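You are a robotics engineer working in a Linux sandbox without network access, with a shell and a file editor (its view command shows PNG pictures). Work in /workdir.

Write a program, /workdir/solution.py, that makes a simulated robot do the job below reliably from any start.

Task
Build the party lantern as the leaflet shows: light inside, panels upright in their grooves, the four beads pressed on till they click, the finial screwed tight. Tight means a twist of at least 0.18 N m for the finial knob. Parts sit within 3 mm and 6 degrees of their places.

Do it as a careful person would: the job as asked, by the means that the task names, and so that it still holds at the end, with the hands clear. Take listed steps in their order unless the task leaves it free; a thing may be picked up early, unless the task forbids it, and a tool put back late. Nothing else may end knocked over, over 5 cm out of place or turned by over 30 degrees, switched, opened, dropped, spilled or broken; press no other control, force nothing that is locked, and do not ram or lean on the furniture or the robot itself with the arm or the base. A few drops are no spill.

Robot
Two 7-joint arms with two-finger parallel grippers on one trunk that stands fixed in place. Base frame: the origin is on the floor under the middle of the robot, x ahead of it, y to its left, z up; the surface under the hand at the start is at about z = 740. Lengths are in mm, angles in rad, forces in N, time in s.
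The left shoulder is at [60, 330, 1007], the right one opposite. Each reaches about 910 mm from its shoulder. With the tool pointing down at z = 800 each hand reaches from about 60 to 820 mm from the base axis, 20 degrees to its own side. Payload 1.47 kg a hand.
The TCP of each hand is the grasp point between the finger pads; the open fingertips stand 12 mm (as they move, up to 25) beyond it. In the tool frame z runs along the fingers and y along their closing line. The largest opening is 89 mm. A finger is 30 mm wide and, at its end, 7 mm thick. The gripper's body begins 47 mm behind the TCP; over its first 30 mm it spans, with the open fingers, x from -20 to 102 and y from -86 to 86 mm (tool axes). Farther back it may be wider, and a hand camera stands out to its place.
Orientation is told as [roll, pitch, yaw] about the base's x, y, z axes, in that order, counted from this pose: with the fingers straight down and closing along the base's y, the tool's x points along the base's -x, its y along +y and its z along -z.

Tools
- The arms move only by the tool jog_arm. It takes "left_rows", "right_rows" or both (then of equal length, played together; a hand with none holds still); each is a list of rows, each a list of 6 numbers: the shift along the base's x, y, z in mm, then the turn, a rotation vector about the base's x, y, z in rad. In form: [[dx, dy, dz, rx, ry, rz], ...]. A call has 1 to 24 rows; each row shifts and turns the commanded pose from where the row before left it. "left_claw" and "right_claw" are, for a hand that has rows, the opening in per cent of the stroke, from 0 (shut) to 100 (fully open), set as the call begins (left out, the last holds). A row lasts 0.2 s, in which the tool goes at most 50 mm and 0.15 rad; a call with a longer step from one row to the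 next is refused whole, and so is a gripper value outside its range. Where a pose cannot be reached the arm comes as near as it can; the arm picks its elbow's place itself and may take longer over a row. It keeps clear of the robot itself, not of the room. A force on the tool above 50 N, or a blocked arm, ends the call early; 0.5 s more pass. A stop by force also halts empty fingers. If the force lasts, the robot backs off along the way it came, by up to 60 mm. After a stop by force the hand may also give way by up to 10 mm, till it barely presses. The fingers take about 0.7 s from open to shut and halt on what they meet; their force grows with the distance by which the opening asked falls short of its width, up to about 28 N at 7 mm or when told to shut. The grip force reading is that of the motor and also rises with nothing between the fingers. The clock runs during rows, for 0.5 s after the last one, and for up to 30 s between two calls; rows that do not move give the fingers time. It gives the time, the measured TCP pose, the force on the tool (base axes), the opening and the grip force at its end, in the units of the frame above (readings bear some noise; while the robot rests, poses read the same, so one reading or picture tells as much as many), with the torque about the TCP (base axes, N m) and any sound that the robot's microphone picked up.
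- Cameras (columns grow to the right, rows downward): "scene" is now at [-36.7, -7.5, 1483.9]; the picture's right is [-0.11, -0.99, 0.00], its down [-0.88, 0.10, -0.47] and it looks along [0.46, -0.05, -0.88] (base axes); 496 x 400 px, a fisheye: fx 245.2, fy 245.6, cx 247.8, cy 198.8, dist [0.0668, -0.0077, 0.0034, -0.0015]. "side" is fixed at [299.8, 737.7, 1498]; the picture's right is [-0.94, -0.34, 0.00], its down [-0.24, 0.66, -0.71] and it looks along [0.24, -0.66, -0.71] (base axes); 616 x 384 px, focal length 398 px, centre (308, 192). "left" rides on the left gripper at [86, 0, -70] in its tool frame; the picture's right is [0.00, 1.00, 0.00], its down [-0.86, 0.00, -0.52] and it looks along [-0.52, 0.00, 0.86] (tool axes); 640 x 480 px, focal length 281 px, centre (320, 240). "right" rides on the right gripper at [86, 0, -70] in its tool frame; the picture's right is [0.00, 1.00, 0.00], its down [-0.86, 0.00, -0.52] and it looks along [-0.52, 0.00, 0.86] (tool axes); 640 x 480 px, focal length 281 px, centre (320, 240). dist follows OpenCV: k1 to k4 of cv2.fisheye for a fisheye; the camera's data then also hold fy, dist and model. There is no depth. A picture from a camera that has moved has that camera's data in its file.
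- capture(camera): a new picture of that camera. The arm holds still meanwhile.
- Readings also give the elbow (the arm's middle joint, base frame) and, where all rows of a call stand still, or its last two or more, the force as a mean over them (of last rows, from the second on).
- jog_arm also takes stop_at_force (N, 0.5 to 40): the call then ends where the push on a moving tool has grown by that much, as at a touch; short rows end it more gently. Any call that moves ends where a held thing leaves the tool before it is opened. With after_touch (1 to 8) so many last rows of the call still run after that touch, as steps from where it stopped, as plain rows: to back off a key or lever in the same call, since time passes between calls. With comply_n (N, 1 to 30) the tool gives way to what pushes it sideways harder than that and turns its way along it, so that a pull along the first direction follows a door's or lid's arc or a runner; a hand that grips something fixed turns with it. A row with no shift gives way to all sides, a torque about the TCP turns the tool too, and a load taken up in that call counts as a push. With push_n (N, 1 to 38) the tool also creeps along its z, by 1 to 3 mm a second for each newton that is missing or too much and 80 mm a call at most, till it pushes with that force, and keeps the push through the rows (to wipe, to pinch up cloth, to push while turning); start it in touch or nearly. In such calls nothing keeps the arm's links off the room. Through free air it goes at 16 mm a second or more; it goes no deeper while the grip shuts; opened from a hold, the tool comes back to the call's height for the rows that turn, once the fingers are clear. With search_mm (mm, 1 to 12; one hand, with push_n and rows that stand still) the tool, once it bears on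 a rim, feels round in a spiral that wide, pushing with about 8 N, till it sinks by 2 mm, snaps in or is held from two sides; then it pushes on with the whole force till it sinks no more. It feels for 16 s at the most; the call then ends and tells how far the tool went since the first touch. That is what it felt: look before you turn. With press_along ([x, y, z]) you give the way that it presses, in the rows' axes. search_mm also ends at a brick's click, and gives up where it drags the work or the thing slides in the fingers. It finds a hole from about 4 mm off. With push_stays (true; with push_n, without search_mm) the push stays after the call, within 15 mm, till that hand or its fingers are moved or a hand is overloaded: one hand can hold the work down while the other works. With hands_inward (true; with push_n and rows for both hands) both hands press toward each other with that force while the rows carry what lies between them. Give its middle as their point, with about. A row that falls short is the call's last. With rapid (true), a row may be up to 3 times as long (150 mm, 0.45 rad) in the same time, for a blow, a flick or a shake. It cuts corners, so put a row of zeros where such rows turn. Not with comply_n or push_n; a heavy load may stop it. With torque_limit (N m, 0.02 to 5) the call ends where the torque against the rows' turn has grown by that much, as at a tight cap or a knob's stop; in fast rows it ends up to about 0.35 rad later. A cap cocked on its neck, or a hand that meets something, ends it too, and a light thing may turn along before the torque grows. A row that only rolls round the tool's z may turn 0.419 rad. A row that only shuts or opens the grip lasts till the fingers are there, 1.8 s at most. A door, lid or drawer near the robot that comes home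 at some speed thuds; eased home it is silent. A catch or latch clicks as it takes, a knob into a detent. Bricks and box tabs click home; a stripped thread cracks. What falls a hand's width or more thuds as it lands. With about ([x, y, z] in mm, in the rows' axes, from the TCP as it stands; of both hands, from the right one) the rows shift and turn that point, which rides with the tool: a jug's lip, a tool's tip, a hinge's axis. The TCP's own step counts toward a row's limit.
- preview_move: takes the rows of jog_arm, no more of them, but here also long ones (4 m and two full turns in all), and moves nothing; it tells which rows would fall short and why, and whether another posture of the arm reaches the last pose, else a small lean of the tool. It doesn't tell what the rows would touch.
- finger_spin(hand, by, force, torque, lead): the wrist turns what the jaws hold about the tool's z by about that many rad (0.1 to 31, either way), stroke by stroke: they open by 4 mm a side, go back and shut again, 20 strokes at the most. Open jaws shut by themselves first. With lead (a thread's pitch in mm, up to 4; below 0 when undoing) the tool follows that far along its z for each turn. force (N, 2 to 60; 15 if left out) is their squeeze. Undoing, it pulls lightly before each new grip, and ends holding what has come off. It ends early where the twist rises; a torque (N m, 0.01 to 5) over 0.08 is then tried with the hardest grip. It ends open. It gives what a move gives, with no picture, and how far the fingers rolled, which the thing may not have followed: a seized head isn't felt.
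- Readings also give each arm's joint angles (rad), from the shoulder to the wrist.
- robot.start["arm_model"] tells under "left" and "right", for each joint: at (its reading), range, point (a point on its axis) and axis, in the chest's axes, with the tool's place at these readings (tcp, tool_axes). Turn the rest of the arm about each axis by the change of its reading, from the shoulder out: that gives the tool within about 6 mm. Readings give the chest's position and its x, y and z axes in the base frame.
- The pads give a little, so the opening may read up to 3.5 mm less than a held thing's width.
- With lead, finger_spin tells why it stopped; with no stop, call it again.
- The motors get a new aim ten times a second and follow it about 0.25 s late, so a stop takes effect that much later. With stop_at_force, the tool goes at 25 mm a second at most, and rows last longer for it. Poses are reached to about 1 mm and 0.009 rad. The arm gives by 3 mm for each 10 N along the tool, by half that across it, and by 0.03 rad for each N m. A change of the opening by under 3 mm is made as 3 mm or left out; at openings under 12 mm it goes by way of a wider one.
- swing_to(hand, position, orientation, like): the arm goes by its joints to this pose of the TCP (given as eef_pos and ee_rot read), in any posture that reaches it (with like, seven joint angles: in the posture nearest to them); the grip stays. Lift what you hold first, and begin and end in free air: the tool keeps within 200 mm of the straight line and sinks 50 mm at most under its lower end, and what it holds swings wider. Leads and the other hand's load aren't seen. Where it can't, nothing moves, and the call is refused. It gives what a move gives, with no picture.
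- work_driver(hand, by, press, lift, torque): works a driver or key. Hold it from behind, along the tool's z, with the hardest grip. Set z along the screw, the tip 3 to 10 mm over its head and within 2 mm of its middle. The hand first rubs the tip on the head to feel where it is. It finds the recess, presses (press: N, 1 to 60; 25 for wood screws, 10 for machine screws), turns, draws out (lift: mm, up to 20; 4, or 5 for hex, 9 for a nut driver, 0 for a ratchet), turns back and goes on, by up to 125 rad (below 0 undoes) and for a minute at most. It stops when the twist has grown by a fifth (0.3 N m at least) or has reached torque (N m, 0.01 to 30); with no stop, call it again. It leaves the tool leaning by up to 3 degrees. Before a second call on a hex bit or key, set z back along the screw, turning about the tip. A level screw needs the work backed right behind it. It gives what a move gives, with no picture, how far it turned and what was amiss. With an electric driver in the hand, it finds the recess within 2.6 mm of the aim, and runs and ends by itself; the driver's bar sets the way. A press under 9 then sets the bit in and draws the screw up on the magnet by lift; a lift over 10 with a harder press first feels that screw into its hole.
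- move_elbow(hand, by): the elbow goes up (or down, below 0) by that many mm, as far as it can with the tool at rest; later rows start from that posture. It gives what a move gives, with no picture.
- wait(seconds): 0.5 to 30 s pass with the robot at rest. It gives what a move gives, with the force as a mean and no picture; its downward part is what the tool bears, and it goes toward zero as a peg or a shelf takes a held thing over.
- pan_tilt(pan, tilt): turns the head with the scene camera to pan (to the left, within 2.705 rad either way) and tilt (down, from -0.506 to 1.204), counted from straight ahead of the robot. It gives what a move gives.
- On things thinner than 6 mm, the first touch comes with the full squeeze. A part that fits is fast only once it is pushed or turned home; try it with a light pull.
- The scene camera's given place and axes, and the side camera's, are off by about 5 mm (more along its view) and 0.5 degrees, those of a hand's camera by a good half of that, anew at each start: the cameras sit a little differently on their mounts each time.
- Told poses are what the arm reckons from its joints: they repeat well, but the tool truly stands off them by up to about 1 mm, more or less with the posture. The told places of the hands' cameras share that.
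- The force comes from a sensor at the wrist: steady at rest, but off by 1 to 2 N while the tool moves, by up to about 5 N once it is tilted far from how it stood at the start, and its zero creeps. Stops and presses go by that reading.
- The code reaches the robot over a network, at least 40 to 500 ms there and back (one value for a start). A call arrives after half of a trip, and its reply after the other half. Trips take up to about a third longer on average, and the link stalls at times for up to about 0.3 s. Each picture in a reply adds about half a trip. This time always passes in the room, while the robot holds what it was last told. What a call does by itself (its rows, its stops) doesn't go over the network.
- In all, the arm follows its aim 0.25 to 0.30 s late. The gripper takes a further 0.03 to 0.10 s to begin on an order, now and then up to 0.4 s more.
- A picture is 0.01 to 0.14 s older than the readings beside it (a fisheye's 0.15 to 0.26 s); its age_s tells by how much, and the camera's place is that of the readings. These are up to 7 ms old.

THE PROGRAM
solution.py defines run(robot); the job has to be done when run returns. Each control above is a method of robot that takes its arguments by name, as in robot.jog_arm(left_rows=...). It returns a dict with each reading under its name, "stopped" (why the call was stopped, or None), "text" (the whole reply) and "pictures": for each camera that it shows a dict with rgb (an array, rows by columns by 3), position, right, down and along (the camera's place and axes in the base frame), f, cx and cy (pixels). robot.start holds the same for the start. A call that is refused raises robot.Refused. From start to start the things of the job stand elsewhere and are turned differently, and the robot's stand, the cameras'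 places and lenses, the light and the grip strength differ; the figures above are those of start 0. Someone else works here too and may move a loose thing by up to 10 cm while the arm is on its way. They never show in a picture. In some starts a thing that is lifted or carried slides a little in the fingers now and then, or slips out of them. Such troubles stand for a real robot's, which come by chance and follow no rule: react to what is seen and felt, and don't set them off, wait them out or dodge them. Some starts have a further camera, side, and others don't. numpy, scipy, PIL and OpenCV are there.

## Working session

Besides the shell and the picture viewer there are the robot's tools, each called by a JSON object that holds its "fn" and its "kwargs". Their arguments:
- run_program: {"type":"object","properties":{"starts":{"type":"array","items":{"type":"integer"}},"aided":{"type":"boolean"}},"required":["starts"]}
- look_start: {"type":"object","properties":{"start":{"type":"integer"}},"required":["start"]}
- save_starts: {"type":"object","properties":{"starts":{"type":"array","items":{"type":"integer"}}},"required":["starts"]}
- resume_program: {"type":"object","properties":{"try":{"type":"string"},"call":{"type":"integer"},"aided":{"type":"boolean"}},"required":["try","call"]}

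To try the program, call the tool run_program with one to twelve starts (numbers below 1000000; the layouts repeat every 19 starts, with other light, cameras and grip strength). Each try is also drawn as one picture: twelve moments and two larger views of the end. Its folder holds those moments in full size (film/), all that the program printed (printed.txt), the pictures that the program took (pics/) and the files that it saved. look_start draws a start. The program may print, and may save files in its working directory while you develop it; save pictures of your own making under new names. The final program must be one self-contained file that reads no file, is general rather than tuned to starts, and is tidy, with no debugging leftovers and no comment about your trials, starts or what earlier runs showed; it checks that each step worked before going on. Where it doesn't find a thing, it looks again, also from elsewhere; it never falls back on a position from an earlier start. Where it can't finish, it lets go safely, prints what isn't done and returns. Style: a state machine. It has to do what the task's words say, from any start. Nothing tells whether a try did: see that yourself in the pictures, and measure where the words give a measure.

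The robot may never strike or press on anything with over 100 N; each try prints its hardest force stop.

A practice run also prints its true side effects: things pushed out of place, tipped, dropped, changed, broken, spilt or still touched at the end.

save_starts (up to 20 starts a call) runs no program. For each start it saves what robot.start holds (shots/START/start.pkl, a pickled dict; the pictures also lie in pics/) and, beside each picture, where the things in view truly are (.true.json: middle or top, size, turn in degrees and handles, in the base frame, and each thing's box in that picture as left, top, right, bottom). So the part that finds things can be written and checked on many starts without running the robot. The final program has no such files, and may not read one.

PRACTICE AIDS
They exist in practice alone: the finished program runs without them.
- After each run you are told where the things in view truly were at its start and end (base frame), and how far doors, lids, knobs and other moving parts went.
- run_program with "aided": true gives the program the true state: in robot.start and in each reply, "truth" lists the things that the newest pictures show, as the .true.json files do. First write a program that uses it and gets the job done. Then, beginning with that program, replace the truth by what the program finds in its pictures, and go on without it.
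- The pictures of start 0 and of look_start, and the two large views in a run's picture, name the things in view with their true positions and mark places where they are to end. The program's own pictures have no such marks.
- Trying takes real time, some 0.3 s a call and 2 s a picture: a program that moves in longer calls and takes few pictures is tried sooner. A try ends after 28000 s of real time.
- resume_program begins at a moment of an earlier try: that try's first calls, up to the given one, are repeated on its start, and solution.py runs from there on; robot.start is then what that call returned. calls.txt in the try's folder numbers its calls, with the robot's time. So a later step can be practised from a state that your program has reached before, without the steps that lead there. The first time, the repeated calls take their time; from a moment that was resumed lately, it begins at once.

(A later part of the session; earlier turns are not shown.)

```bash
cd /workdir && sed -n 1,300p src/h_build.py
```

```text
# ------------------------------------------------------------------ the state machine

class Builder:
    """Each state is a method that does its share of the work and gives the next state."""

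    TRIES = 14          # for each part
    HOME = 2.5          # how near a part has to be to its place
    TWIST = 0.25        # N m, for the finial

    def __init__(self, robot):
        self.robot, self.scene = robot, Scene()
        self.arms = [Arm(robot, "left"), Arm(robot, "right")]
        self.planner = Planner(self.scene, self.arms)
        self.state, self.todo, self.tries = "begin", list(STEPS), 0
        self.unmeasured, self.views = list(self.arms), []
        self.thing = self.plan = self.lost_at = None
        self.afterwards, self.doubts, self.pulls, self.tight = None, [], 0, False

    def run(self):
        while self.state:
            mark(self)  #dev
            try:
                self.state = getattr(self, self.state)()
            except (Trouble, self.robot.Refused) as trouble:
                print(f"{self.state}: {trouble}")
                note("TROUBLE", trouble)  #dev
                self.tries += 1
                ending = {"give_up": "finish", "finish": None}
                self.state = ending.get(self.state, "recover" if self.tries < self.TRIES + 4 else "give_up")
        left = [f"{name} ({count})" for name, count in Counter(step.kind.name for step in self.todo).items()]
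        print("Not done: " + ", ".join(left + self.doubts) if left + self.doubts else "The lantern is built.")

    # ---- helpers

    @property
    def arm(self):
        return self.planner.working

    @property
    def step(self):
        return self.todo[0]

    @property
    def width(self):
        return GRIPS[self.thing.kind].width

    @property
    def held(self):
        """The held part's pose in the tool's frame, or None."""
        return self.plan.arm.load[0][1] if self.plan and self.plan.arm.load else None

    @held.setter
    def held(self, at):
        self.plan.arm.load = [] if at is None else [(self.thing.kind.shape, at)]

    @property
    def clicked(self):
        return any(arm.clicked for arm in self.arms)

    def travel(self, arm, goal, opening=None):
        self.planner.hand_over_to(arm)
        arm.move(self.planner.route(arm, goal, max(arm.opening, opening or 0)), opening)

    def look_at(self, point, height, twist=None, arm=None):
        if arm is None:
            arm = min((arm for arm in self.arms if not arm.load),
                      key=lambda a: np.linalg.norm(point - a.shoulder) - 150 * (a is self.arm))
        if twist is None:
            twist = float(np.clip(arm.twist, -2, 2))
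        self.travel(arm, self.planner.view(arm, point, height, twist), STROKE)
        return arm.look()

    def look_again(self, point, height):
        """Looks at the point from another side."""
        return self.look_at(point, height, self.arm.twist - math.copysign(1.6, self.arm.twist), self.arm)

    def seek(self, pictures, centre, radius):
        self.scene.find((LARGE_ROOF, FRAME, SMALL_ROOF, LIGHT, POST, PANEL, BEAD, FINIAL), pictures,
                        self.scene.spots(centre, radius))

    def lose(self, thing):
        self.lost_at = thing.middle
        self.scene.loose.remove(thing)
        return "choose"

    def holding(self):
        return abs(self.plan.arm.opening - self.width) < min(5.0, 0.6 * self.width)

    def expect_held(self):
        if not self.holding():
            raise Trouble(f"the {self.thing.kind.name} has left the fingers")

    def see_held(self, carried=True):
        """Takes a picture, and measures in it how the part sits in the fingers."""
        self.expect_held()
        picture = self.arm.look()
        fit = self.scene.fit_held(self.thing.kind, self.held, picture, carried)
        if fit.support > 0.35:
            held, planned = inverse(picture.tool) @ fit.pose, inverse(self.plan.hold.tool)
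            if fit.level_support < 0.3:
                held[[0, 2], 3] = self.held[[0, 2], 3]
            self.held = pose(held[:3, 3], planned[:3, :3]) if gap_between(held, planned)[1] < 0.02 else held
        return picture

    def sees_lantern(self, picture):
        """Measures where the lantern stands, which may have been pushed."""
        scene, held = self.scene, [(shape, picture.tool @ at) for shape, at in self.arm.load]
        return scene.track_lantern([picture], held) or (scene.find_lantern([picture], 130, held)
                                                        and scene.track_lantern([picture], held))

    def pick_pose(self):
        """The pose in which the part is to be taken, moved as it has been seen to move since the plan was made."""
        return self.thing.kind.nearest(self.thing.pose, self.plan.seen) @ inverse(self.plan.seen) @ self.plan.pick.part

    def goal(self):
        """The pose in which the part is to be left."""
        if not self.plan.seats:
            return self.plan.put.part
        depth = RIMS[self.thing.kind][0]
        entry = self.scene.base @ raised(self.step.place, depth)
        return self.thing.kind.nearest(upright(entry[:3, 3] - Z * depth, yaw_of(entry)), self.plan.put.part)

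    def short_by(self):
        """How far the held part is above its place."""
        return (self.plan.arm.tool @ self.held)[2, 3] - self.goal()[2, 3]

    def in_place(self, at):
        """Whether a pose is that of this step's part in the lantern."""
        kind = self.step.kind
        distance, angle = gap_between(kind.nearest(self.scene.base @ self.step.place, at), at)
        return distance < (5.0 if kind is FINIAL else self.HOME + 0.5) and angle < 0.07

    def left_at_place(self):
        """Whether the part has been let go at its place."""
        return (self.thing in self.scene.loose and self.plan is not None and self.plan.seats
                and apart(self.thing.pose, self.goal()) < 20)

    def let_go(self):
        """Opens the fingers and lifts them off the part."""
        arm, thing = self.arm, self.thing
        thing.pose, thing.sure, self.held = arm.tool @ self.held, False, None
        self.scene.loose.append(thing)
        arm.set_fingers(self.width + GAP)
        arm.rise()

    # ---- states: finding

    def begin(self):
        """Finds the base in the first pictures, or else by looking over the table."""
        if self.scene.find_lantern([arm.picture(self.robot.start["pictures"][arm.side]) for arm in self.arms], 400):
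            return "measure"
        self.afterwards = "measure"
        return "relocate"

    def relocate(self):
        """Looks for the lantern from above, further and further from its last place."""
        scene = self.scene
        for shift in ((0, 0), (-90, 90), (-90, -90), (60, 200), (60, -200), (-150, 300), (-150, -300)):
            point = np.r_[scene.base[:2, 3] + shift, MAT]
            if scene.find_lantern([self.look_at(point, scene.lantern.high[2] + 80)], 400):
                return self.afterwards
        self.tries += 3
        raise Trouble("the lantern is not in view")

    def measure(self):
        """Measures one arm's camera on the base, and has it look over its side of the kit."""
        scene, arm = self.scene, self.unmeasured[0]
        views, side = [], math.copysign(1, arm.twist)
        for twist in (1.9, 0.3, -1.4):
            views.append(self.look_at(scene.base[:3, 3], 195, side * twist, arm))
        if not scene.find_lantern(views[-1:], 140):
            self.tries, self.afterwards = self.tries + 1, "choose"
            return "relocate"
        base, support = calibrate(views, scene.base)
        note("calibrated", arm.side, base, support, step_between(MOUNT, views[0].mount) * [1, 1, 1, 1e3, 1e3, 1e3])  #dev
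        if support < 0.5:
            raise Trouble("the views of the base don't agree")
        scene.base, arm.mount = base, views[0].mount
        views += [self.look_at(base[:3, 3] + (-60, across * arm.sign, 0), 215, None, arm) for across in (200, 380)]
        self.views += views
        self.unmeasured.remove(arm)
        return "choose"

    def take_stock(self):
        """Finds the mat, the leaflet and the parts in the pictures taken so far."""
        scene = self.scene
        if not scene.find_store(self.views):
            self.views = [self.look_at(scene.base[:3, 3] + 230 * heading(self.tries + k * FULL / 6), 220)
                          for k in range(6)]
            raise Trouble("the posts and panels were not found")
        scene.find_leaflet(self.views)
        self.seek(self.views, apply(scene.mat, (*MAT_MIDDLE, 0)), 520)
        self.views, self.tries = [], 0
        return "choose"

    def search(self):
        """Looks where a part was last seen and, if there is no other of its kind, all over the mat and around it."""
        scene, kind = self.scene, self.step.kind
        points = [apply(scene.mat, (*(MAT_MIDDLE + (x, y)), 0)) for x in (-130, 110) for y in range(-380, 381, 190)]
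        point = np.r_[(self.arm.tool[:3, 3] if self.lost_at is None else self.lost_at)[:2], MAT]
        self.lost_at = None
        while True:
            pictures = []
            for look in (self.look_at, self.look_again):
                if scene.missing(kind):
                    pictures.append(look(point, 165))
                    self.seek(pictures, point, 260)
            if any(thing.kind is kind for thing in scene.loose):
                return "choose"
            if not points:
                self.tries += 4
                raise Trouble(f"the {kind.name} was not found")
            points.sort(key=lambda p: -np.linalg.norm(p - point))
            point = points.pop()

    def inspect(self):
        """Looks closely, from two sides, at a part that lies or leans."""
        scene, thing = self.scene, self.thing
        point = np.r_[thing.middle[:2], MAT]
        pictures = [self.look_at(point, 90), self.look_again(point, 90)]
        found = scene.sightings(thing.kind, pictures, scene.spots(point, 24), thing)
        if not found:
            self.tries += 1
            return self.lose(thing)
        thing.kind, thing.pose, thing.sure = found[0].kind, found[0].fit.pose, True
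        note("inspected", thing.kind.name, thing.pose, found[0].fit.support, found[0].colour, "headroom", scene.headroom(thing.kind.shape, thing.pose))  #dev
        done = thing.kind is self.step.kind and self.left_at_place() and self.in_place(thing.pose)
        return "tick_off" if done else "choose"

    def choose(self):
        """Picks a part for the next step, and plans how to move it."""
        if not self.todo or self.tries >= self.TRIES:
            return "give_up"
        if self.unmeasured or self.scene.mat is None:
            return "measure" if self.unmeasured else "take_stock"
        planner, place = self.planner, self.step.place
        if self.pulls < 3 and any(step.kind is FRAME for step in self.todo) and planner.pull():
            return "draw_near"
        things = [thing for thing in self.scene.loose if thing.kind is self.step.kind]
        if not things or self.lost_at is not None:
            return "search"
        target = self.scene.base @ place
        things.sort(key=lambda t: (t is not self.thing, tilt_of(t.pose) > 0.5, abs(t.pose[0, 3] - target[0, 3])))
        for self.thing in things:
            if not self.thing.sure:
                return "inspect"
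            self.plan = (planner.to_lantern(self.thing, place) or planner.to_its_foot(self.thing)
                         or planner.to_a_better_place(self.thing))
            if self.plan:
                return "approach"
        if any(thing.failed for thing in things):
            for thing in things:
                thing.failed.clear()
            return "choose"
        self.tries += 2
        raise Trouble(f"there is no way to take the {self.step.kind.name}")

    def draw_near(self):
        """Draws a base that stands too far away toward the robot, by the top of its nearest rod."""
        scene, self.pulls = self.scene, self.pulls + 1
        arm, shift = self.planner.pull()
        rod = max(((*rod, ROD_TOP - 19 + tip_reach(5)) for rod in RODS), key=lambda p: apply(scene.base, p) @ shift)
        hover = arm.posed(apply(scene.base, rod) + Z * 45, math.copysign(QUARTER, arm.twist))
        self.travel(arm, hover, 24)
        if not self.sees_lantern(arm.look()) or apart(hover, pose(apply(scene.base, rod))) > 10:
            self.afterwards = "choose"
            return "relocate"
        arm.move([pose(apply(scene.base, rod) + Z * 45, hover[:3, :3])])
        if arm.lower(45, 6):
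            raise Trouble("the fingers met something beside the rod")
        arm.set_fingers(0)
        start = arm.tool
        if arm.opening > 1.5:
            arm.follow([shifted(arm.aim, shift * share) for share in np.linspace(0.1, 1, 10)], stop_at_force=15)
        scene.base = shifted(scene.base, (arm.tool - start)[:3, 3] * (1, 1, 0))
        arm.set_fingers(24)
        arm.rise()
        self.afterwards = "choose"
        return "choose" if self.sees_lantern(arm.look()) else "relocate"

    # ---- states: taking

    def approach(self):
        """Goes above the part, and makes sure that it still is where it was."""
        plan, thing = self.plan, self.thing
        self.travel(plan.arm, raised(plan.pick.part, plan.pick.lift) @ plan.hold.tool, self.width + GAP)
        self.tries += 1
        support = self.scene.track(thing, self.arm.look())
        if support < Scene.GLIMPSED:
            return self.lose(thing)
        if support < Scene.SEEN:
            thing.failed.append((plan.arm, plan.pick.part @ plan.hold.tool))
            return "inspect"
        distance, angle = gap_between(self.pick_pose(), plan.pick.part)
        if distance > 4 or angle > 0.15:
            thing.sure = self.scene.stands_on_mat(thing.kind, thing.pose)
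            return "choose"
        return "grasp"
```

```bash
cd /workdir && sed -n 301,564p src/h_build.py
```

```text
    def grasp(self):
        """Feels down around the part, closes on it and lifts it."""
        arm, plan, thing = self.arm, self.plan, self.thing
        part = self.pick_pose()
        hover = raised(part, plan.pick.lift) @ plan.hold.tool
        thing.failed.append((arm, plan.pick.part @ plan.hold.tool))
        arm.move([hover])
        if arm.lower(plan.pick.lift, 6):
            if arm.tool[2, 3] > hover[2, 3] - plan.pick.lift + 2.5:
                raise Trouble(f"the fingers met something beside the {thing.kind.name}")
            arm.follow([raised(arm.tool, 1.5)])
        if self.scene.track(thing, arm.look()) < Scene.GLIMPSED or apart(self.pick_pose(), part) > 3.5:
            raise Trouble(f"the {thing.kind.name} is not between the fingers")
        arm.set_fingers(0)
        if not self.holding():
            raise Trouble(f"the fingers closed to {arm.opening:.0f} mm on the {thing.kind.name}")
        held = inverse(plan.hold.tool)
        held[[0, 2], 3] = (inverse(arm.tool) @ self.pick_pose())[[0, 2], 3]
        self.held = held
        self.scene.loose.remove(thing)
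        if thing.kind is FINIAL and plan.seats and gap_between(part, self.goal())[0] < 10 and tilt_of(part) < 0.1:
            return "screw"          # it sits on its thread, and lifting it would lift the roofs
        if arm.follow([raised(arm.aim, 12), raised(arm.aim, 28)], stop_at_force=20):
            raise Trouble(f"the {thing.kind.name} did not come up")
        arm.move([hover])
        thing.failed.clear()
        self.see_held(carried=False)
        return "carry"

    def carry(self):
        """Takes the part to just above where it is to go."""
        for arm in self.arms:
            arm.clicked = False
        arm = self.plan.arm
        hover = raised(self.goal(), self.plan.put.lift) @ inverse(self.held)
        if self.plan.seats and arm.span(hover) > arm.SPAN + 4:
            return "take_back"
        self.travel(arm, arm.within_reach(raised(hover, 35 if self.thing.kind in LONG else 16)))
        if arm.follow([hover], stop_at_force=6):        # the part may have slid down on the way
            arm.follow([raised(arm.aim, 5)])
        return "line_up" if self.plan.seats else "set_down"

    def take_back(self):
        self.plan = self.plan._replace(put=self.plan.pick, seats=False)
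        return "carry"

    def set_down(self):
        """Leaves the part on the mat, to be taken again with a better hold."""
        arm, put = self.arm, self.plan.put
        self.see_held()
        arm.move([raised(put.part, put.lift) @ inverse(self.held)])
        if arm.lower(put.lift, 4):
            arm.follow([raised(arm.tool, 1.0)])
        self.let_go()
        self.thing.pose = self.scene.at_rest(self.thing.kind, self.thing.pose, MAT)
        return "choose"

    # ---- states: placing

    def line_up(self):
        """Brings the held part exactly over its place, as the hand's camera sees both."""
        arm = self.arm
        for _ in range(3):
            if not self.sees_lantern(self.see_held()):
                self.tries, self.afterwards = self.tries + 1, "carry"
                return "relocate" if self.tries < self.TRIES else "take_back"
            wanted = raised(self.goal(), self.plan.put.lift)
            error = step_between(arm.tool @ self.held, wanted)
            note("error", error * [1, 1, 1, 1e3, 1e3, 1e3])  #dev
            if np.abs(error[:2]).max() > 12 or np.abs(error[3:]).max() > 0.15:
                self.tries += 1
                return "carry" if self.tries < self.TRIES else "take_back"
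            arm.settle(self.held, wanted, 1.0 if self.thing.kind in (*LONG, FINIAL) else 1.4)
            note("settled", step_between(arm.tool @ self.held, wanted) * [1, 1, 1, 1e3, 1e3, 1e3])  #dev
            if np.abs(error[:2]).max() < 2.5 and np.abs(error[3:]).max() < 0.025:
                break
        return "enter" if self.thing.kind is PANEL else "seat"

    def enter(self):
        """Tries a panel's corners on their grooves with a light touch, since a hard one would swing it."""
        arm, last = self.arm, np.zeros(2)
        depth = 7 + np.clip((self.held - inverse(self.plan.hold.tool))[2, 3], 0, 25)    # enough, slid or not
        for shift in np.array([(0, 0), (1.3, 0), (-1.3, 0), (0, 0.9), (0, -0.9), (2.5, 0), (-2.5, 0), (4, 0), (-4, 0)]):
            if shift.any():
                above = raised(arm.aim, 4)
                arm.follow([above, above, shifted(above, self.goal()[:3, :2] @ (shift - last))])
            for _ in range(2):
                stopped = arm.creep(self.short_by() - RIMS[PANEL][0] + depth, 3)
                note("crept", shift, self.short_by(), arm.force, arm.torque)  #dev
                self.expect_held()
                if not stopped:
                    return "seat"
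            last = shift
        raise Trouble("the panel does not find its grooves")

    def seat(self):
        """Lowers the part till it is home, feeling for the way in where it stays on a rim."""
        arm, kind = self.arm, self.thing.kind
        home = 9.5 if kind in KNOBS else 8 if kind is PANEL else self.HOME      # nothing stops a panel that low
        for _ in range(8):
            depth = self.short_by()
            arm.lower(depth + 2.5, 6, [depth - rim for rim in RIMS[kind]])
            note("lowered", self.short_by(), arm.force)  #dev
            self.expect_held()
            if self.short_by() < home:
                return {BEAD: "click", FINIAL: "screw"}.get(kind, "release")
            if self.short_by() > depth - 2:
                depth = self.short_by()
                if kind is not PANEL:
                    arm.press(10, 0.4, search_mm=3)
                    note("searched", self.short_by(), arm.force)  #dev
                if self.short_by() > max(depth - 2, home):
                    break
        if self.tries > 1 and self.short_by() < 20 and kind not in KNOBS:
            return "release"        # it may have slid in the fingers unseen; the check will tell
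        raise Trouble(f"the {kind.name} stops {self.short_by():.0f} mm short of its place")

    def click(self):
        """Presses the bead on as hard as the fingers can hold it."""
        arm = self.arm
        if not self.clicked:
            arm.press(17, 1.6, comply_n=2)
            note("pressed", self.short_by(), arm.force, arm.clicked)  #dev
        if self.short_by() > 6 and not self.clicked:
            raise Trouble("the bead does not go onto its rod")
        self.let_go()
        return "check" if self.clicked else "press_home"

    def press_home(self):
        """Presses the bead on with the shut fingertips, harder each time, till it clicks."""
        def above():
            return self.goal()[:3, 3] + Z * (BEAD.shape.high[2] + 20)

        self.tries += 2
        point = above()
        arm, hover = self.planner.tips_at(point)
        self.travel(arm, hover, 0)
        if not self.sees_lantern(arm.look()) or np.linalg.norm(above() - point) > 8:
            return "check"
        arm.settle(np.eye(4), shifted(hover, above() - point), 1.0)
        if arm.lower(24, 4, [12]):
            for force in (24, 31, 38):
                if not self.clicked:
                    arm.press(force, 1.6, comply_n=2)
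                    note("pressed", force, arm.tool[2, 3] - hover[2, 3] + 20, arm.force, arm.clicked)  #dev
            for _ in range(5):
                if not self.clicked and 30 < np.linalg.norm(arm.force) < 46.5:
                    arm.jog([np.r_[-Z, 0, 0, 0], np.zeros(6), np.zeros(6)])
                    note("pressed more", arm.force, arm.clicked)  #dev
            arm.follow([raised(arm.aim, 20)])
        arm.rise(self.width + GAP)
        return "check"

    def screw(self):
        """Runs the finial down its thread till it bears."""
        arm, lowest = self.arm, (self.goal() @ inverse(self.held))[2, 3] - 1
        for _ in range(4):
            arm.spin(31, force=20, torque=0.08, lead=1.25)
            note("spun", self.short_by(), arm.force)  #dev
            stopped = arm.stopped
            if arm.tool[2, 3] < lowest:
                arm.move([raised(arm.aim, lowest + 2 - arm.tool[2, 3])])
            if stopped:
                break
        return "tighten"

    def tighten(self):
        """Turns the finial with the hardest grip till the twist is reached, pressing so that the lantern stays put."""
        arm = self.arm
        for _ in range(4):
            if arm.twist < -1.8:
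                arm.move(arm.sweep(arm.aim, arm.posed(arm.aim[:3, 3], -0.5), arm.twist))
            arm.set_fingers(0)
            self.expect_held()
            arm.jog([np.r_[0, 0, 0, -0.018 * Z]] * 24, torque_limit=self.TWIST, push_n=4, press_along=[0, 0, -1])
            self.tight = "torque" in str(arm.stopped)
            if self.tight:
                return "release"
            arm.set_fingers(self.width + GAP)
        self.tries += 3
        return "screw" if self.tries < self.TRIES else "give_up"

    def release(self):
        self.let_go()
        return "check"

    def check(self):
        """Looks whether the part sits in its place, from two sides if in doubt; else it is taken up again."""
        scene, thing, kind, placed = self.scene, self.thing, self.thing.kind, False
        for look in (self.arm.look, lambda: self.look_again(self.goal()[:3, 3] + Z * kind.shape.high[2], 90)):
            picture = look()
            placed |= self.sees_lantern(picture)
            place = kind.nearest(scene.base @ self.step.place, thing.pose)
            fit = max((Fit(kind.shape, raised(place, height), [picture], [0.5, 0.5, 3, 0.01, 0.01, 0.02],
                           scene.bodies(thing)) for height in (0, *RIMS[kind])), key=lambda fit: fit.support)
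            note("checked", inverse(place) @ fit.pose, fit.support, fit.count)  #dev
            seen = fit.support > (0.8 if not placed else 0.5 if kind is FINIAL else 0.66)
            if seen:
                thing.pose, thing.sure = fit.pose, True
            if (seen and self.in_place(fit.pose)) or (kind is BEAD and self.clicked):
                return "tick_off"
        self.tries += 1
        if self.tight and not thing.sure:
            return "tick_off"       # the twist has told that it is on
        if not placed and self.tries < self.TRIES:
            self.afterwards = "check"
            return "relocate"
        print(f"check: the {kind.name} is not in its place")
        return "choose"

    def tick_off(self):
        """Goes on to the next step, once a bead has clicked and the finial is tight."""
        kind = self.thing.kind
        if kind is BEAD and not self.clicked:
            if self.tries < self.TRIES - 4:
                return "press_home"
            self.doubts.append("a bead has not clicked")
        if kind is FINIAL and not self.tight:
            return "choose"
        self.scene.loose.remove(self.thing)
        self.scene.add_to_lantern(self.todo.pop(0))
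        self.tries, self.thing = 0, None
        return "choose"

    # ---- states: trouble and the end

    def recover(self):
        """Gets the hand clear, and goes on from what it finds between its fingers."""
        arm = self.arm
        if arm is None:
            return "choose"
        if self.held is not None:
            self.planner.working = arm = self.plan.arm
            if self.holding():
                over_place = apart(arm.tool @ self.held, self.goal()) < 20
                rise = self.plan.put.lift - self.short_by() if over_place else 30
                if not arm.follow([arm.within_reach(raised(arm.aim, max(rise, 5)))], stop_at_force=15):
                    return "carry" if self.tries < self.TRIES or not self.plan.seats else "take_back"
            self.let_go()
            return "check" if self.left_at_place() else self.lose(self.thing)
        if self.thing in self.scene.loose and apart(self.thing.pose, self.scene.base) > 90:
            self.thing.sure = False
            arm.set_fingers(max(arm.opening, self.width + GAP))
        arm.move([arm.within_reach(raised(arm.aim, np.clip(1000 - arm.aim[2, 3], 5, 70)))])
        return "check" if self.left_at_place() else "choose"

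    def give_up(self):
        """Sets down what is still held, right where it is."""
        if self.held is not None:
            self.planner.working = arm = self.plan.arm
            if self.holding():
                arm.lower(arm.tool[2, 3] - MAT, 4)
            self.let_go()
        return "finish"

    def finish(self):
        """Takes the hands away from the work."""
        for arm in self.arms:
            self.planner.park(arm)


def run(robot):
    Builder(robot).run()
```

```bash
cd /workdir && cat src/f_scene.py src/z_dev.py
```

```text
# ------------------------------------------------------------------ the scene

Sighting = namedtuple("Sighting", "colour kind fit")


class Thing:
    """A loose part; it is sure once its height and tilt are known well enough to take it."""

    def __init__(self, kind, at, sure):
        self.kind, self.pose, self.sure = kind, at, sure
        self.failed = []        # the arms and tool poses with which it could not be taken

    @property
    def middle(self):
        return apply(self.pose, self.kind.shape.middle)


def grid(centre, radius, step=4.0):
    """Level points around a centre, at the mat's height."""
    offsets = np.mgrid[-radius:radius + 1:step, -radius:radius + 1:step].reshape(2, -1).T
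    offsets = offsets[np.hypot(*offsets.T) <= radius]
    return np.c_[offsets + centre[:2], np.full(len(offsets), MAT)]


class Scene:
    """Where the lantern, the loose parts and the things around them are."""

    GLIMPSED, SEEN, FOUND = 0.3, 0.42, 0.5      # the support that hints at a known thing, confirms it, or a new one

    def __init__(self):
        self.base, self.mat = upright((500, 0, MAT)), None
        self.built, self.lantern = [], BASE.shape
        self.fixtures, self.loose = [], []

    def bodies(self, without=None):
        return ([(self.lantern, self.base), *self.fixtures]
                + [(thing.kind.shape, thing.pose) for thing in self.loose if thing is not without])

    def missing(self, kind):
        return kind.count > sum(item.kind is kind for item in self.built + self.loose)

    def add_to_lantern(self, step):
        self.built.append(step)
        self.lantern = joined([(BASE.shape, np.eye(4))] + [(kind.shape, place) for kind, place in self.built])

    # ---- the ground

    def beyond_mat(self, points):
        """How far the points lie outside the mat's outline; below 0 inside."""
        if self.mat is None:
            return np.full(len(points), -np.inf)
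        over = np.abs(apply(inverse(self.mat), points)[:, :2] - MAT_MIDDLE) - MAT_HALF + MAT_CORNER
        return np.linalg.norm(np.maximum(over, 0), axis=1) + np.minimum(over.max(1), 0) - MAT_CORNER

    def ground(self, points, margin=0.0):
        """The heights of the base's plate, the mat or the table under the points."""
        on_plate = np.abs(apply(inverse(self.base), points)[:, :2]).max(1) < BASE.shape.high[0] + margin
        return np.where(on_plate, MAT + PLATE, np.where(self.beyond_mat(points) < margin, MAT, TABLE))

    def headroom(self, shape, at, margin=0.0):
        points = apply(at, shape.wire)
        return float((points[:, 2] - self.ground(points, margin)).min())

    def spots(self, centre, radius):
        """Points on the ground around a centre, between the table's front edge and the leaflet."""
        spots = grid(centre, radius)
        spots[:, 2] = self.ground(spots)
        in_front = MAT_MIDDLE[0] - MAT_HALF[0] - apply(inverse(self.mat), spots)[:, 0]
        good = (self.beyond_mat(spots) < 220) & (in_front < 60)
        for shape, at in self.fixtures:
            if shape is LEAFLET.shape:
                depth, across, _ = apply(inverse(at), spots).T
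                good &= (depth < shape.low[0]) | (np.abs(across) > shape.high[1])
        return spots[good]

    def levels(self, point):
        """The heights that the ground may have under a point; near an edge there are two."""
        return {float(self.ground(point[None], margin)[0]) for margin in (-12, 12)}

    @staticmethod
    def at_rest(kind, at, level):
        """The nearest pose in which the part stands or lies on level ground."""
        middle, ups = apply(at, kind.shape.middle), []
        for rest, _ in kind.rests:
            for twin in kind.twins(at) if kind.period else [kind.twins(at)[0]]:
                ups.append((rotation_onto(twin[:3, :3] @ rest[2, :3], Z), twin))
        lean, twin = min(ups, key=lambda item: np.linalg.norm(item[0]))
        at = pose(middle, turn(lean) @ twin[:3, :3]) @ pose(-kind.shape.middle)
        return raised(at, level - apply(at, kind.shape.corners)[:, 2].min())

    def stands_on_mat(self, kind, at):
        return (tilt_of(at) < 0.01 and abs(at[2, 3] - MAT) < 1.5
                and self.beyond_mat(apply(at, kind.shape.corners)).max() < 0)

    def has_room(self, shape, at):
        """Whether no known body takes up this place."""
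        inner = apply(at, [centre for centre, _ in shape.balls])
        return all(clearance(shape, at, other, there, 1.0) > -3 and other.distance(apply(inverse(there), inner), 1.0) > 0
                   for other, there in self.bodies() if other not in (*HOLDERS.values(), LEAFLET.shape))

    # ---- finding and following things

    def fit_resting(self, kind, guess, pictures, others):
        """Fits a loose part, level on the ground unless the pictures speak against that."""
        free = Fit(kind.shape, guess, pictures, [5, 5, 4, 0.2, 0.2, 0.2], others)
        if 0.3 < free.support < 0.75:
            free = Fit(kind.shape, free.pose, pictures, [5, 5, 4, 0.2, 0.2, 0.2], others)
        rests = [(Fit(kind.shape, self.at_rest(kind, at, level), pictures, [4, 4, 0.3, 0.002, 0.002, 0.2], others), level)
                 for at in (guess, free.pose) for level in self.levels(apply(at, kind.shape.middle))]
        flat, level = max(rests, key=lambda item: item[0].support)
        free.support -= 0.06 + 0.1 * max(0.0, -0.7 - self.headroom(kind.shape, free.pose, -6))
        if flat.support < free.support:
            return free
        flat.pose = self.at_rest(kind, flat.pose, level)
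        return flat

    def identify(self, kind, guess, pictures, others, evidence):
        """The best fit near a guess, with how well the colours agree with it and its kind."""
        if kind not in KNOBS:
            fits = [self.fit_resting(kind, guess, pictures, others)]
            if kind is LIGHT and tilt_of(guess) > 1:
                flipped = fits[0].pose @ kind.flip
                standing = upright((fits[0].pose + flipped)[:3, 3] / 2 - Z * kind.flip[2, 3] / 2)
                fits += [self.fit_resting(kind, at, pictures, others) for at in (flipped, standing)]
            found = [Sighting(evidence.score(kind, fit.pose), kind, fit) for fit in fits]
        else:
            middle = apply(guess, kind.shape.middle)
            patches = Patches(evidence, middle)
            guesses = [(knob, patches.centred(knob.shape, at)) for knob in KNOBS for at in knob.ways_to_lie(middle)]
            guesses.sort(key=lambda item: -patches.compare(item[0].shape, item[1])[0])
            fits = [(knob, self.fit_resting(knob, at, pictures, others)) for knob, at in [(kind, guess), *guesses[:4]]]
            found = [Sighting(patches.compare(knob.shape, fit.pose)[0], knob, fit) for knob, fit in fits]
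        return max(found, key=lambda seen: seen.colour + seen.fit.support)

    def sightings(self, kind, pictures, spots, thing=None):
        """Parts of the kind on the spots, and where the thing was last, the surest first."""
        others = self.bodies(thing)
        evidence = Evidence(pictures, others)
        guesses = evidence.search(kind, spots, 0.35, 2 if thing else kind.count + 4) + ([thing.pose] if thing else [])
        found = [self.identify(kind, guess, pictures, others, evidence) for guess in guesses]
        for g, s in zip(guesses, found): note("candidate", s.kind.name, g, s.fit.pose, s.fit.support, s.fit.count, s.colour)  #dev
        return sorted((seen for seen in found if seen.fit.support > self.SEEN and seen.colour > 0.35
                       and seen.fit.count > 20), key=lambda seen: -seen.fit.support - 0.5 * seen.colour)

    def find(self, kinds, pictures, spots):
        """Adds missing parts that the pictures show."""
        for sought in kinds:
            for _, kind, fit in self.sightings(sought, pictures, spots) if self.missing(sought) else ():
                if fit.support > self.FOUND and self.missing(kind) and self.has_room(kind.shape, fit.pose):
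                    sure = fit.support > 0.65 and self.stands_on_mat(kind, fit.pose)
                    self.loose.append(Thing(kind, fit.pose, sure))
                    note("found", kind.name, fit.pose, fit.support)  #dev

    def find_lantern(self, pictures, radius, held=()):
        """Seeks the lantern around its last place by the widest part on its top."""
        kind, place = [(BASE, np.eye(4)), *(step for step in self.built if step.kind in (FRAME, LARGE_ROOF))][-1]
        others, spots = [*self.bodies()[1:], *held], grid(self.base[:3, 3], radius) + place[:3, 3]
        fits = [Fit(self.lantern, BASE.nearest(at @ inverse(place), self.base), pictures,
                    [8, 8, 4, 0.01, 0.01, 0.1], others, reaches=(12, 8, 5, 3, 2))
                for at in Evidence(pictures, others).search(kind, spots, 0.2, 4)]
        note("find lantern", *[item for fit in fits for item in (fit.pose, fit.support)])  #dev
        best = max(fits, key=lambda fit: fit.support, default=None)
        if best is None or best.support < self.FOUND:
            return False
        self.base = upright((*best.pose[:2, 3], MAT), yaw_of(best.pose))
        return True

    def find_store(self, pictures):
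        """Finds the rows of posts and panels, which also tell where the mat lies."""
        others = self.bodies()
        spots = grid(self.base[:3, 3], 420, 6.0)
        fits = [Fit(STORE.shape, guess, pictures, [6, 6, 0.5, 0.002, 0.002, 0.04], others)
                for guess in Evidence(pictures, others).search(STORE, spots, most=3)]
        note("store", *[item for fit in fits for item in (fit.pose, fit.support)])  #dev
        best = max(fits, key=lambda fit: fit.support, default=None)
        if best is None or best.support < 0.35:
            return False
        self.mat = upright((*best.pose[:2, 3], MAT), yaw_of(best.pose))
        self.fixtures += [(HOLDERS[kind], self.mat @ place) for kind, place in STORED]
        self.loose += [Thing(kind, self.mat @ place, True) for kind, place in STORED]
        return True

    def find_leaflet(self, pictures):
        spots = grid(self.base[:3, 3], 480, 8.0) + Z * (TABLE - MAT)
        for at in Evidence(pictures, self.bodies()).search(LEAFLET, spots, 0.55, 1):
            self.fixtures.append((LEAFLET.shape, at))
            note("leaflet", at)  #dev

    def track(self, thing, picture):
        """Follows a loose part into a new picture; gives the support for it being still about there."""
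        fit = Fit(thing.kind.shape, thing.pose, [picture], [3, 3, 0.4, 0.001, 0.001, 0.1], self.bodies(thing))
        note("track", thing.kind.name, fit.pose, fit.support, fit.count, "moved", apart(fit.pose, thing.pose))  #dev
        if fit.support > self.SEEN:
            thing.pose = raised(fit.pose, thing.pose[2, 3] - fit.pose[2, 3])
        return fit.support

    def fit_held(self, kind, held, picture, carried):
        """Fits a part in the fingers; once carried it may have slid there, and a long one may have swung."""
        tool, others, long = picture.tool, self.bodies(), kind in LONG

        def fitted(guess, swing):
            spread = [1, 0.4, 1, 0.004, swing if long else 1e-4, 0.004]
            return Fit(kind.shape, guess, [picture], spread, others, tool[:3, :3], (5, 4, 3, 2))

        still = fitted(tool @ held, 0.005)
        note("held", inverse(tool) @ still.pose, still.support, still.level_support, still.count)  #dev
        if not carried or still.support + still.level_support > 1.45:
            return still
        slips = np.mgrid[-3:3.1, -10:40, -0.48:0.49:0.015] if long else np.mgrid[-1:1.1, -4:13, 0:1]
        slips = slips.reshape(3, -1).T      # across, down and swing
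        pivot = tool @ pose(Z * (tip_reach(picture.opening) - 10))
        poses = np.tile(pivot, (len(slips), 1, 1))
        poses[:, :3, :3] = tool[:3, :3] @ Rotation.from_rotvec(slips[:, 2:] * Y).as_matrix()
        poses[:, :3, 3] += slips[:, :2] @ (unit(np.cross(tool[:3, 1], Z)), -Z)
        poses = poses @ inverse(pivot) @ tool @ held
        scores = level_scores(picture, kind.shape, still.pose, [*others, *picture.hand()], poses)
        upward = 0.04 * np.maximum(-slips[:, 1], 0)
        scores -= np.abs(slips) @ (0.02, 0.003, 0.25) + upward
        fits = [(0.0, still)]
        for straight in [True] * 3 + [False] * 12 * long:
            index = np.where(straight & (np.abs(slips[:, 2]) > 1e-6), -2, scores).argmax()
            doubt = upward[index] + (0.12 if straight else 0.22)
            fits.append((doubt, fitted(poses[index], 0.005 if straight else 0.02)))
            scores[(np.abs(slips - slips[index]) < (4, 2.5, 0.03)).all(1)] = -1
        best = max(fits, key=lambda item: item[1].support + item[1].level_support - item[0])[1]
        if best is not still: note("slid", inverse(tool) @ best.pose, best.support, best.level_support, best.count)  #dev
        return best

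    def track_lantern(self, pictures, held=()):
        guess = upright((*self.base[:2, 3], MAT), yaw_of(self.base))
        fit = Fit(self.lantern, guess, pictures, [2, 2, 0.6, 0.002, 0.002, 0.02], [*self.bodies()[1:], *held],
                  reaches=(6, 4, 3, 2))
        note("lantern", fit.pose, fit.support, fit.count)  #dev
        if fit.support > self.SEEN:
            self.base = fit.pose
        return fit.support > self.SEEN


class Obstacles:
    """Bodies to keep clear of."""

    def __init__(self, bodies):
        self.bodies = bodies
        corners = [apply(at, shape.corners) for shape, at in bodies]
        self.lows, self.highs = np.array([c.min(0) for c in corners]), np.array([c.max(0) for c in corners])

    def room(self, bodies, limit):
        """How near the bodies come to any obstacle, up to limit."""
        least = limit
        for shape, at in bodies:
            corners = apply(at, shape.corners)
            near = ((self.lows < corners.max(0) + limit) & (self.highs > corners.min(0) - limit)).all(1)
            for index in np.flatnonzero(near):
                least = min(least, clearance(shape, at, *self.bodies[index], limit))
        return least


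# ---- development only
import pickle as _pk, time as _tm, io as _io, os as _os, base64 as _b64, traceback as _tb
_LOG = open('log.txt', 'w', buffering=1)
_KINDS = {k.name: k for k in (BASE, LIGHT, POST, PANEL, FRAME, BEAD, LARGE_ROOF, SMALL_ROOF, FINIAL, STORE, LEAFLET)}
_SHAPES = {'s:' + n: k.shape for n, k in _KINDS.items()}
_SHAPES.update({'h:' + k.name: s for k, s in HOLDERS.items()})
def _fmt(a):
    if isinstance(a, np.ndarray) and a.shape == (4, 4):
        ax = a[:3, :3] @ DOWN if a[2, 2] < -0.3 else a[:3, :3]
        return '(%.1f,%.1f,%.1f y%.1f t%.1f)' % (*a[:3, 3], math.degrees(yaw_of(ax)), math.degrees(tilt_of(ax)))
    if isinstance(a, np.ndarray): return '[' + ' '.join('%.3g' % v if abs(v) < 1 else '%.1f' % v for v in a.round(3)) + ']'
    if isinstance(a, (float, np.floating)): return '%.2f' % a
    return str(a)
def note(*a): print('    ', *map(_fmt, a), file=_LOG)
class _P(_pk.Pickler):
    def persistent_id(s, o):
        if isinstance(o, Kind): return 'k:' + o.name
        if isinstance(o, _Robot): return 'robot'
        if isinstance(o, Shape):
            for n, x in _SHAPES.items():
                if x is o: return n
            return 'lantern'
        if isinstance(o, Picture): return 'none'
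        if isinstance(o, type) and globals().get(o.__name__) is o and o is not Counter: return 'c:' + o.__name__
class _U(_pk.Unpickler):
    def persistent_load(s, i): return globals()[i[2:]] if i[:2] == 'c:' else _KINDS[i[2:]] if i[:2] == 'k:' else s.robot if i == 'robot' else _SHAPES.get(i)
_STATES = {}
def mark(b):
    r = b.robot
    print('==', b.state, 'call', r.n, 'clock %.0f' % r.clock, 'real %.0f' % (_tm.time() - r.t0), 'cpu %.0f' % _tm.process_time(), b.todo[0].kind.name if b.todo else '', len(b.todo), 'tries', b.tries, file=_LOG)
    f = _io.BytesIO(); _P(f).dump(b); _STATES[(r.n, b.state)] = f.getvalue(); _pk.dump(_STATES, open('states.pkl', 'wb'))
    if STOP(b): raise SystemExit
class _Robot:
    def __init__(s, r, n=0): s.r, s.start, s.Refused, s.n, s.clock, s.t0, s.keys, s.seen = r, r.start, r.Refused, n, 0, _tm.time(), set(r.start), {}
    def __getattr__(s, name):
        def call(**k):
            s.n += 1
            args = {a: (_fmt(np.sum(v, 0)) + 'x%d' % len(v) if a.endswith('rows') else _fmt(v)) for a, v in k.items()}
            line = '%d %s %s' % (s.n, name, ' '.join('%s=%s' % kv for kv in args.items()))
            try: r = getattr(s.r, name)(**k)
            except Exception as e:
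                print(line, 'REFUSED', e, file=_LOG); raise
            h = 'left' if 'left_rows' in k or k.get('hand') == 'left' else 'right'
            if name == 'preview_move': line += ' -> ' + r['text'][:300].replace('\n', ' ')
            elif h + '_eef_pos' in r:
                s.clock = r['clock']
                line += ' -> t%.1f %s %s F%s T%s o%.1f j7 %s' % (s.clock, _fmt(np.array(r[h + '_eef_pos'])), _fmt(np.array(r[h + '_ee_rot'])), _fmt(np.array(r[h + '_wrist_force'])), _fmt(np.array(r[h + '_ft_torque'])), r[h + '_opening'], ','.join('%.2f' % v for v in r[h + '_joint angles']))
                if r.get('stopped'): line += ' STOP ' + r['stopped'][:70]
                extra = [l for l in r['text'].split('\n') if l.strip() and not l.startswith(('clock', 'left_', 'right_', 'chest', 'head pan', 'stopped'))]
                if extra: line += ' TEXT ' + ' / '.join(extra)[:500]
                new = {a: r[a] for a in r if a not in s.keys and a not in ('stopped', 'truth', 'text', 'pictures')}
                if new: line += ' KEYS ' + str(new)[:300]
            print(line, file=_LOG)
            if name == 'capture' and r.get('truth'):
                T = r['truth']; T = T.get('things', T) if isinstance(T, dict) else T
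                rows = ['%s %s y%.1f t%.1f' % (t['name'], t.get('centre'), t.get('yaw', 0), t.get('tilt', 0)) for t in T]
                fresh = [x for x in rows if x not in s.seen]; s.seen.update(dict.fromkeys(rows))
                if fresh: print('     TRUTH', ' | '.join(fresh), file=_LOG)
            return r
        return call
def run(robot):
    if RESUME:
        n, data = RESUME
        r = _Robot(robot, n); u = _U(_io.BytesIO(_b64.b64decode(data))); u.robot = r; b = u.load()
        built, b.scene.built, b.scene.lantern = b.scene.built, [], BASE.shape
        for st in built: b.scene.add_to_lantern(st)
        PATCH(b)
    else: b = Builder(_Robot(robot))
    try: b.run()
    except SystemExit: print('stopped for development')
    except Exception:
        _tb.print_exc(file=_LOG); print(_tb.format_exc()[-700:])
```

```bash
cd /workdir && ls runs/019_start57 runs/019_start57/film && cat runs/019_start57/printed.txt | tail -30 && cat lg.py && cat lib.py && cat mkdrops.py
```

```text
runs/019_start57:
calls.txt
film
film.png
log.txt
pics
printed.txt
solution.py
states.pkl

runs/019_start57/film:
00_0s.png
01_25s.png
02_50s.png
03_108s.png
04_147s.png
05_185s.png
06_258s.png
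07_324s.png
08_409s.png
09_512s.png
10_630s.png
11_769s.png
carry: the left arm was stopped: stopped in row 10 (left hand): the held thing left the tool; the commanded pose is now the measured one
choose: there is no way to take the bead
choose: there is no way to take the bead
choose: there is no way to take the bead
choose: there is no way to take the bead
choose: there is no way to take the bead
Not done: bead (1), large roof (1), small roof (1), finial (1)
"""lg.py RUN [from call] [to call] [-q quiet: no plain moves] [-g regex]"""
import sys,re,glob,argparse
a=argparse.ArgumentParser(); a.add_argument('run'); a.add_argument('a',nargs='?',type=int,default=0); a.add_argument('b',nargs='?',type=int,default=10**6); a.add_argument('-q',action='store_true'); a.add_argument('-g'); a.add_argument('-w',type=int,default=200); a=a.parse_args()
for d in sorted(glob.glob(f'/workdir/runs/*{a.run}')):
  n=0; print('#',d[14:])
  for l in open(d+'/log.txt'):
    m=re.match(r'(\d+) (jog|cap|prev|fing|wait|swing|move_)',l)
    if m: n=int(m[1])
    if not a.a<=n<=a.b: continue
    l=re.sub(r" KEYS .*","",l.rstrip()); l=re.sub(r"(left|right) joints allow a turn about the tool's z of: \[[^]]*\]( / )?","",l); l=re.sub(r' TEXT *$','',l)
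    l=l.replace('jog_arm ','').replace('left_rows=','L').replace('right_rows=','R').replace('stop_at_force','saf').replace('the force on the tool changed by as much as was asked; the commanded p','touch').replace('capture camera=','cap ').replace('press_along=[0, 0, -1]','').replace('     ',' ')
    l=re.sub(r'(left|right)_claw=','c',l); l=re.sub(r' j7 \S+','',l)
    if a.g:
        if re.search(a.g,l): print(n,l[:a.w])
        continue
    if 'candidate' in l or re.match(r'\d+ cap',l) or 'every row' in l: continue
    if a.q and ((m and not re.search('STOP|TEXT|REFUSED|short',l)) or l.startswith('==')): continue
    print(l[:a.w])
"""development: loads the sources as one module"""
import glob as _g, pickle, json, time, sys
for _f in sorted(_g.glob('/workdir/src/[a-y]_*.py')): exec(compile(open(_f).read(),_f,'exec'))
note=lambda *a:None
np.set_printoptions(suppress=True,linewidth=200,precision=2)
from mont import mont
def told_camera(p): 
    u,_,v=np.linalg.svd(np.c_[p['right'],p['down'],p['along']]); return pose(p['position'],u@v)
def told_tool(d,h): return pose(d[h+'_eef_pos'],Rotation.from_euler('xyz',d[h+'_ee_rot']).as_matrix()@DOWN)
def load_log(path):
    L=pickle.load(open(path,'rb')); out=[]; M={}
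    for n,h,p,d in L: M.setdefault(h,[]).append(inverse(told_tool(d,h))@told_camera(p))
    M={h:pose(np.mean([m[:3,3] for m in ms],0),Rotation.from_matrix([m[:3,:3] for m in ms]).mean().as_matrix()) for h,ms in M.items()}
    for n,h,p,d in L:
        q=Picture(p,told_camera(p)@inverse(M[h]),M[h],d[h+'_opening']); q.name=n; q.side=h; q.d=d; out.append(q)
    return out
def truth(s):
    T={}
    for t in json.load(open(f'/workdir/shots/{s%19}/pics/000_scene.true.json'))['things']: T.setdefault(t['name'],[]).append(t)
    return T
def project(pic,pts): return pic.pixels(apply(inverse(pic.camera),np.atleast_2d(pts)))
def brief(p): return '(%.1f,%.1f,%.1f y%.1f t%.1f)'%(*p[:3,3],math.degrees(yaw_of(p)),math.degrees(tilt_of(p)))
def draw(pic,items,scale=3,crop=None,gamma=0.7,size=None,text=None):
    """items: (shape,pose[,others])"""
    ms=[Match(pic,it[0],it[1],(list(it[2]) if len(it)>2 else [])+([] if it[0] is FINGER else pic.hand()),2) for it in items]
    if crop is None:
        u=np.vstack([project(pic,apply(it[1],it[0].corners)) for it in items]); lo=np.maximum(u.min(0)-15,0); hi=np.minimum(u.max(0)+15,pic.size)
        if (hi-lo).min()<5: lo,hi=np.zeros(2),pic.size
        crop=[int(lo[0]),int(lo[1]),int(hi[0]),int(hi[1])]
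    im=pic.rgb[crop[1]:crop[3],crop[0]:crop[2]]
    if size: scale=size/max(im.shape[:2])
    im=cv2.resize((255*(im/255)**gamma).astype('u1'),None,fx=scale,fy=scale,interpolation=cv2.INTER_CUBIC)
    for m in ms:
        for f,n,o,w in zip(m.found,m.normals,m.off,m.weights):
            q=((f-o*n-crop[:2]+.5)*scale-.5)*8
            cv2.circle(im,(int(q[0]),int(q[1])),9 if scale>1.5 else 5,(0,255,255) if abs(o)<1 and w>.15 else (255,0,255),-1,cv2.LINE_AA,3)
    im=np.ascontiguousarray(im[::-1,::-1])
    if text: cv2.putText(im,text,(2,12),0,.45,(255,255,0),1)
    return im
import re as _re, io as _io
from PIL import Image as _Im
class Run:
    """a try's saved states and pictures"""
    def __init__(s,name):
        s.dir=_g.glob(f'/workdir/runs/*{name}')[0]; s.S=pickle.load(open(s.dir+'/states.pkl','rb')); s.open={}; o={'left':88.7,'right':88.7}
        for l in open(s.dir+'/log.txt'):
            m=_re.match(r'(\d+) (?:jog_arm |finger_spin hand=)(left|right).* o([\d.]+) j7',l)
            if m: o[m[2]]=float(m[3])
            m=_re.match(r'(\d+) capture camera=(left|right)',l)
            if m: s.open[int(m[1])]=(m[2],o[m[2]])
    def state(s,n,name=None):
        k=[k for k in s.S if k[0]<=n and (name is None or k[1]==name)][-1]
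        K={k.name:k for k in (BASE,LIGHT,POST,PANEL,FRAME,BEAD,LARGE_ROOF,SMALL_ROOF,FINIAL,STORE,LEAFLET)}
        SH={'s:'+n:k.shape for n,k in K.items()}; SH.update({'h:'+k.name:v for k,v in HOLDERS.items()})
        class U(pickle.Unpickler):
            def persistent_load(u,i): return globals()[i[2:]] if i[:2]=='c:' else K[i[2:]] if i[:2]=='k:' else SH.get(i)
        b=U(_io.BytesIO(s.S[k])).load(); built,b.scene.built,b.scene.lantern=b.scene.built,[],BASE.shape
        b.scene.built=built[:-1]
        for a in b.arms: a.__dict__.setdefault('wound',False); a.__dict__.setdefault('offset',np.zeros(3))
        if built: b.scene.add_to_lantern(built[-1])
        return b
    def pic(s,n,b=None,raw=False):
        side,op=s.open[n]; b=b or s.state(10**6); arm=[a for a in b.arms if a.side==side][0]
        f=sorted((f for f in _g.glob(f'{s.dir}/pics/*.png') if '/000_' not in f),key=lambda f:int(f.split('/')[-1].split('_')[0]))[list(s.open).index(n)-len(s.open)]; assert side in f; shot=json.load(open(f[:-3]+'json')); shot['rgb']=np.array(_Im.open(f).convert('RGB'))
        arm.opening=op; p=arm.picture(shot); p.side=side; p.n=n
        if s.dir.split('/')[-1]<'012' and not raw: p.mount=s.mount(side)
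        return p
    def mount(s,side):
        """old runs: measured anew"""
        import os
        f=f'{s.dir}/mount_{side}.npy'
        if not os.path.exists(f):
            ns=[n for n in s.open if s.open[n][0]==side][:3]; ps=[s.pic(n,raw=True) for n in ns]
            for p in ps: p.mount=MOUNT
            calibrate(ps,s.state(30).scene.base); np.save(f,ps[0].mount)
        return np.load(f)
    def pics(s,a,b):
        st=s.state(10**6); return [s.pic(n,st) for n in s.open if a<=n<=b]
import pickle,numpy as np,sys
rng=np.random.default_rng(int(sys.argv[1])); D={}
for i,s in enumerate(map(int,sys.argv[2:])):
    k=tuple(int(round(v)) for v in pickle.load(open(f'shots/{s}/start.pkl','rb'))['left_eef_pos'])
    if i<4: steps=[0,rng.integers(1,3),rng.integers(3,5),5+i]
    else: steps=[x for x in (rng.integers(0,5),9,rng.integers(10,12),rng.integers(12,14),14,15,16) if rng.random()<.65]
    D[k]={int(x):round(float(rng.uniform(.05,1)),2) for x in steps}; print(s,D[k])
open('x_drops.py','w').write('DROPS=%r\n'%D+'''
_carry,_search=Builder.carry,Builder.search
def carry(self):
    if not hasattr(self,'drops'):
        p=np.array(self.robot.start['left_eef_pos']); self.drops=dict(DROPS[min(DROPS,key=lambda k:np.linalg.norm(p-k))])
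    f=self.drops.pop(len(STEPS)-len(self.todo),None) if self.plan.seats else None
    if f is None: return _carry(self)
    arm=self.plan.arm; hover=raised(self.goal(),self.plan.put.lift)@inverse(self.held)
    way=self.planner.route(arm,arm.within_reach(raised(hover,16)),arm.opening); n=int(f*(len(way)-1))
    rows=[]
    for a,b in zip([arm.aim,*way],way):
        st=step_between(a,b); c=math.ceil(max(np.linalg.norm(st[:3])/49,np.linalg.norm(st[3:])/0.148,0.9)); rows+=[st/c]*c
    n=min(int(f*len(rows)),len(rows)-1)
    for i in range(0,n,24): arm.jog(rows[i:min(n,i+24)])
    note('FORCED DROP',self.thing.kind.name,f,arm.tool@self.held)
    arm.jog(rows[n:n+3],self.width+10); arm.set_fingers(0)
    raise Trouble('forced drop')
def search(self):
    try: return _search(self)
    except Trouble as t:
        note('LOST',t)
        if self.step.kind not in (LIGHT,BEAD): raise SystemExit
        st=self.todo.pop(0); self.scene.add_to_lantern(st); self.tries,self.thing=0,None
        return 'choose'
Builder.carry,Builder.search=carry,search
''')
```

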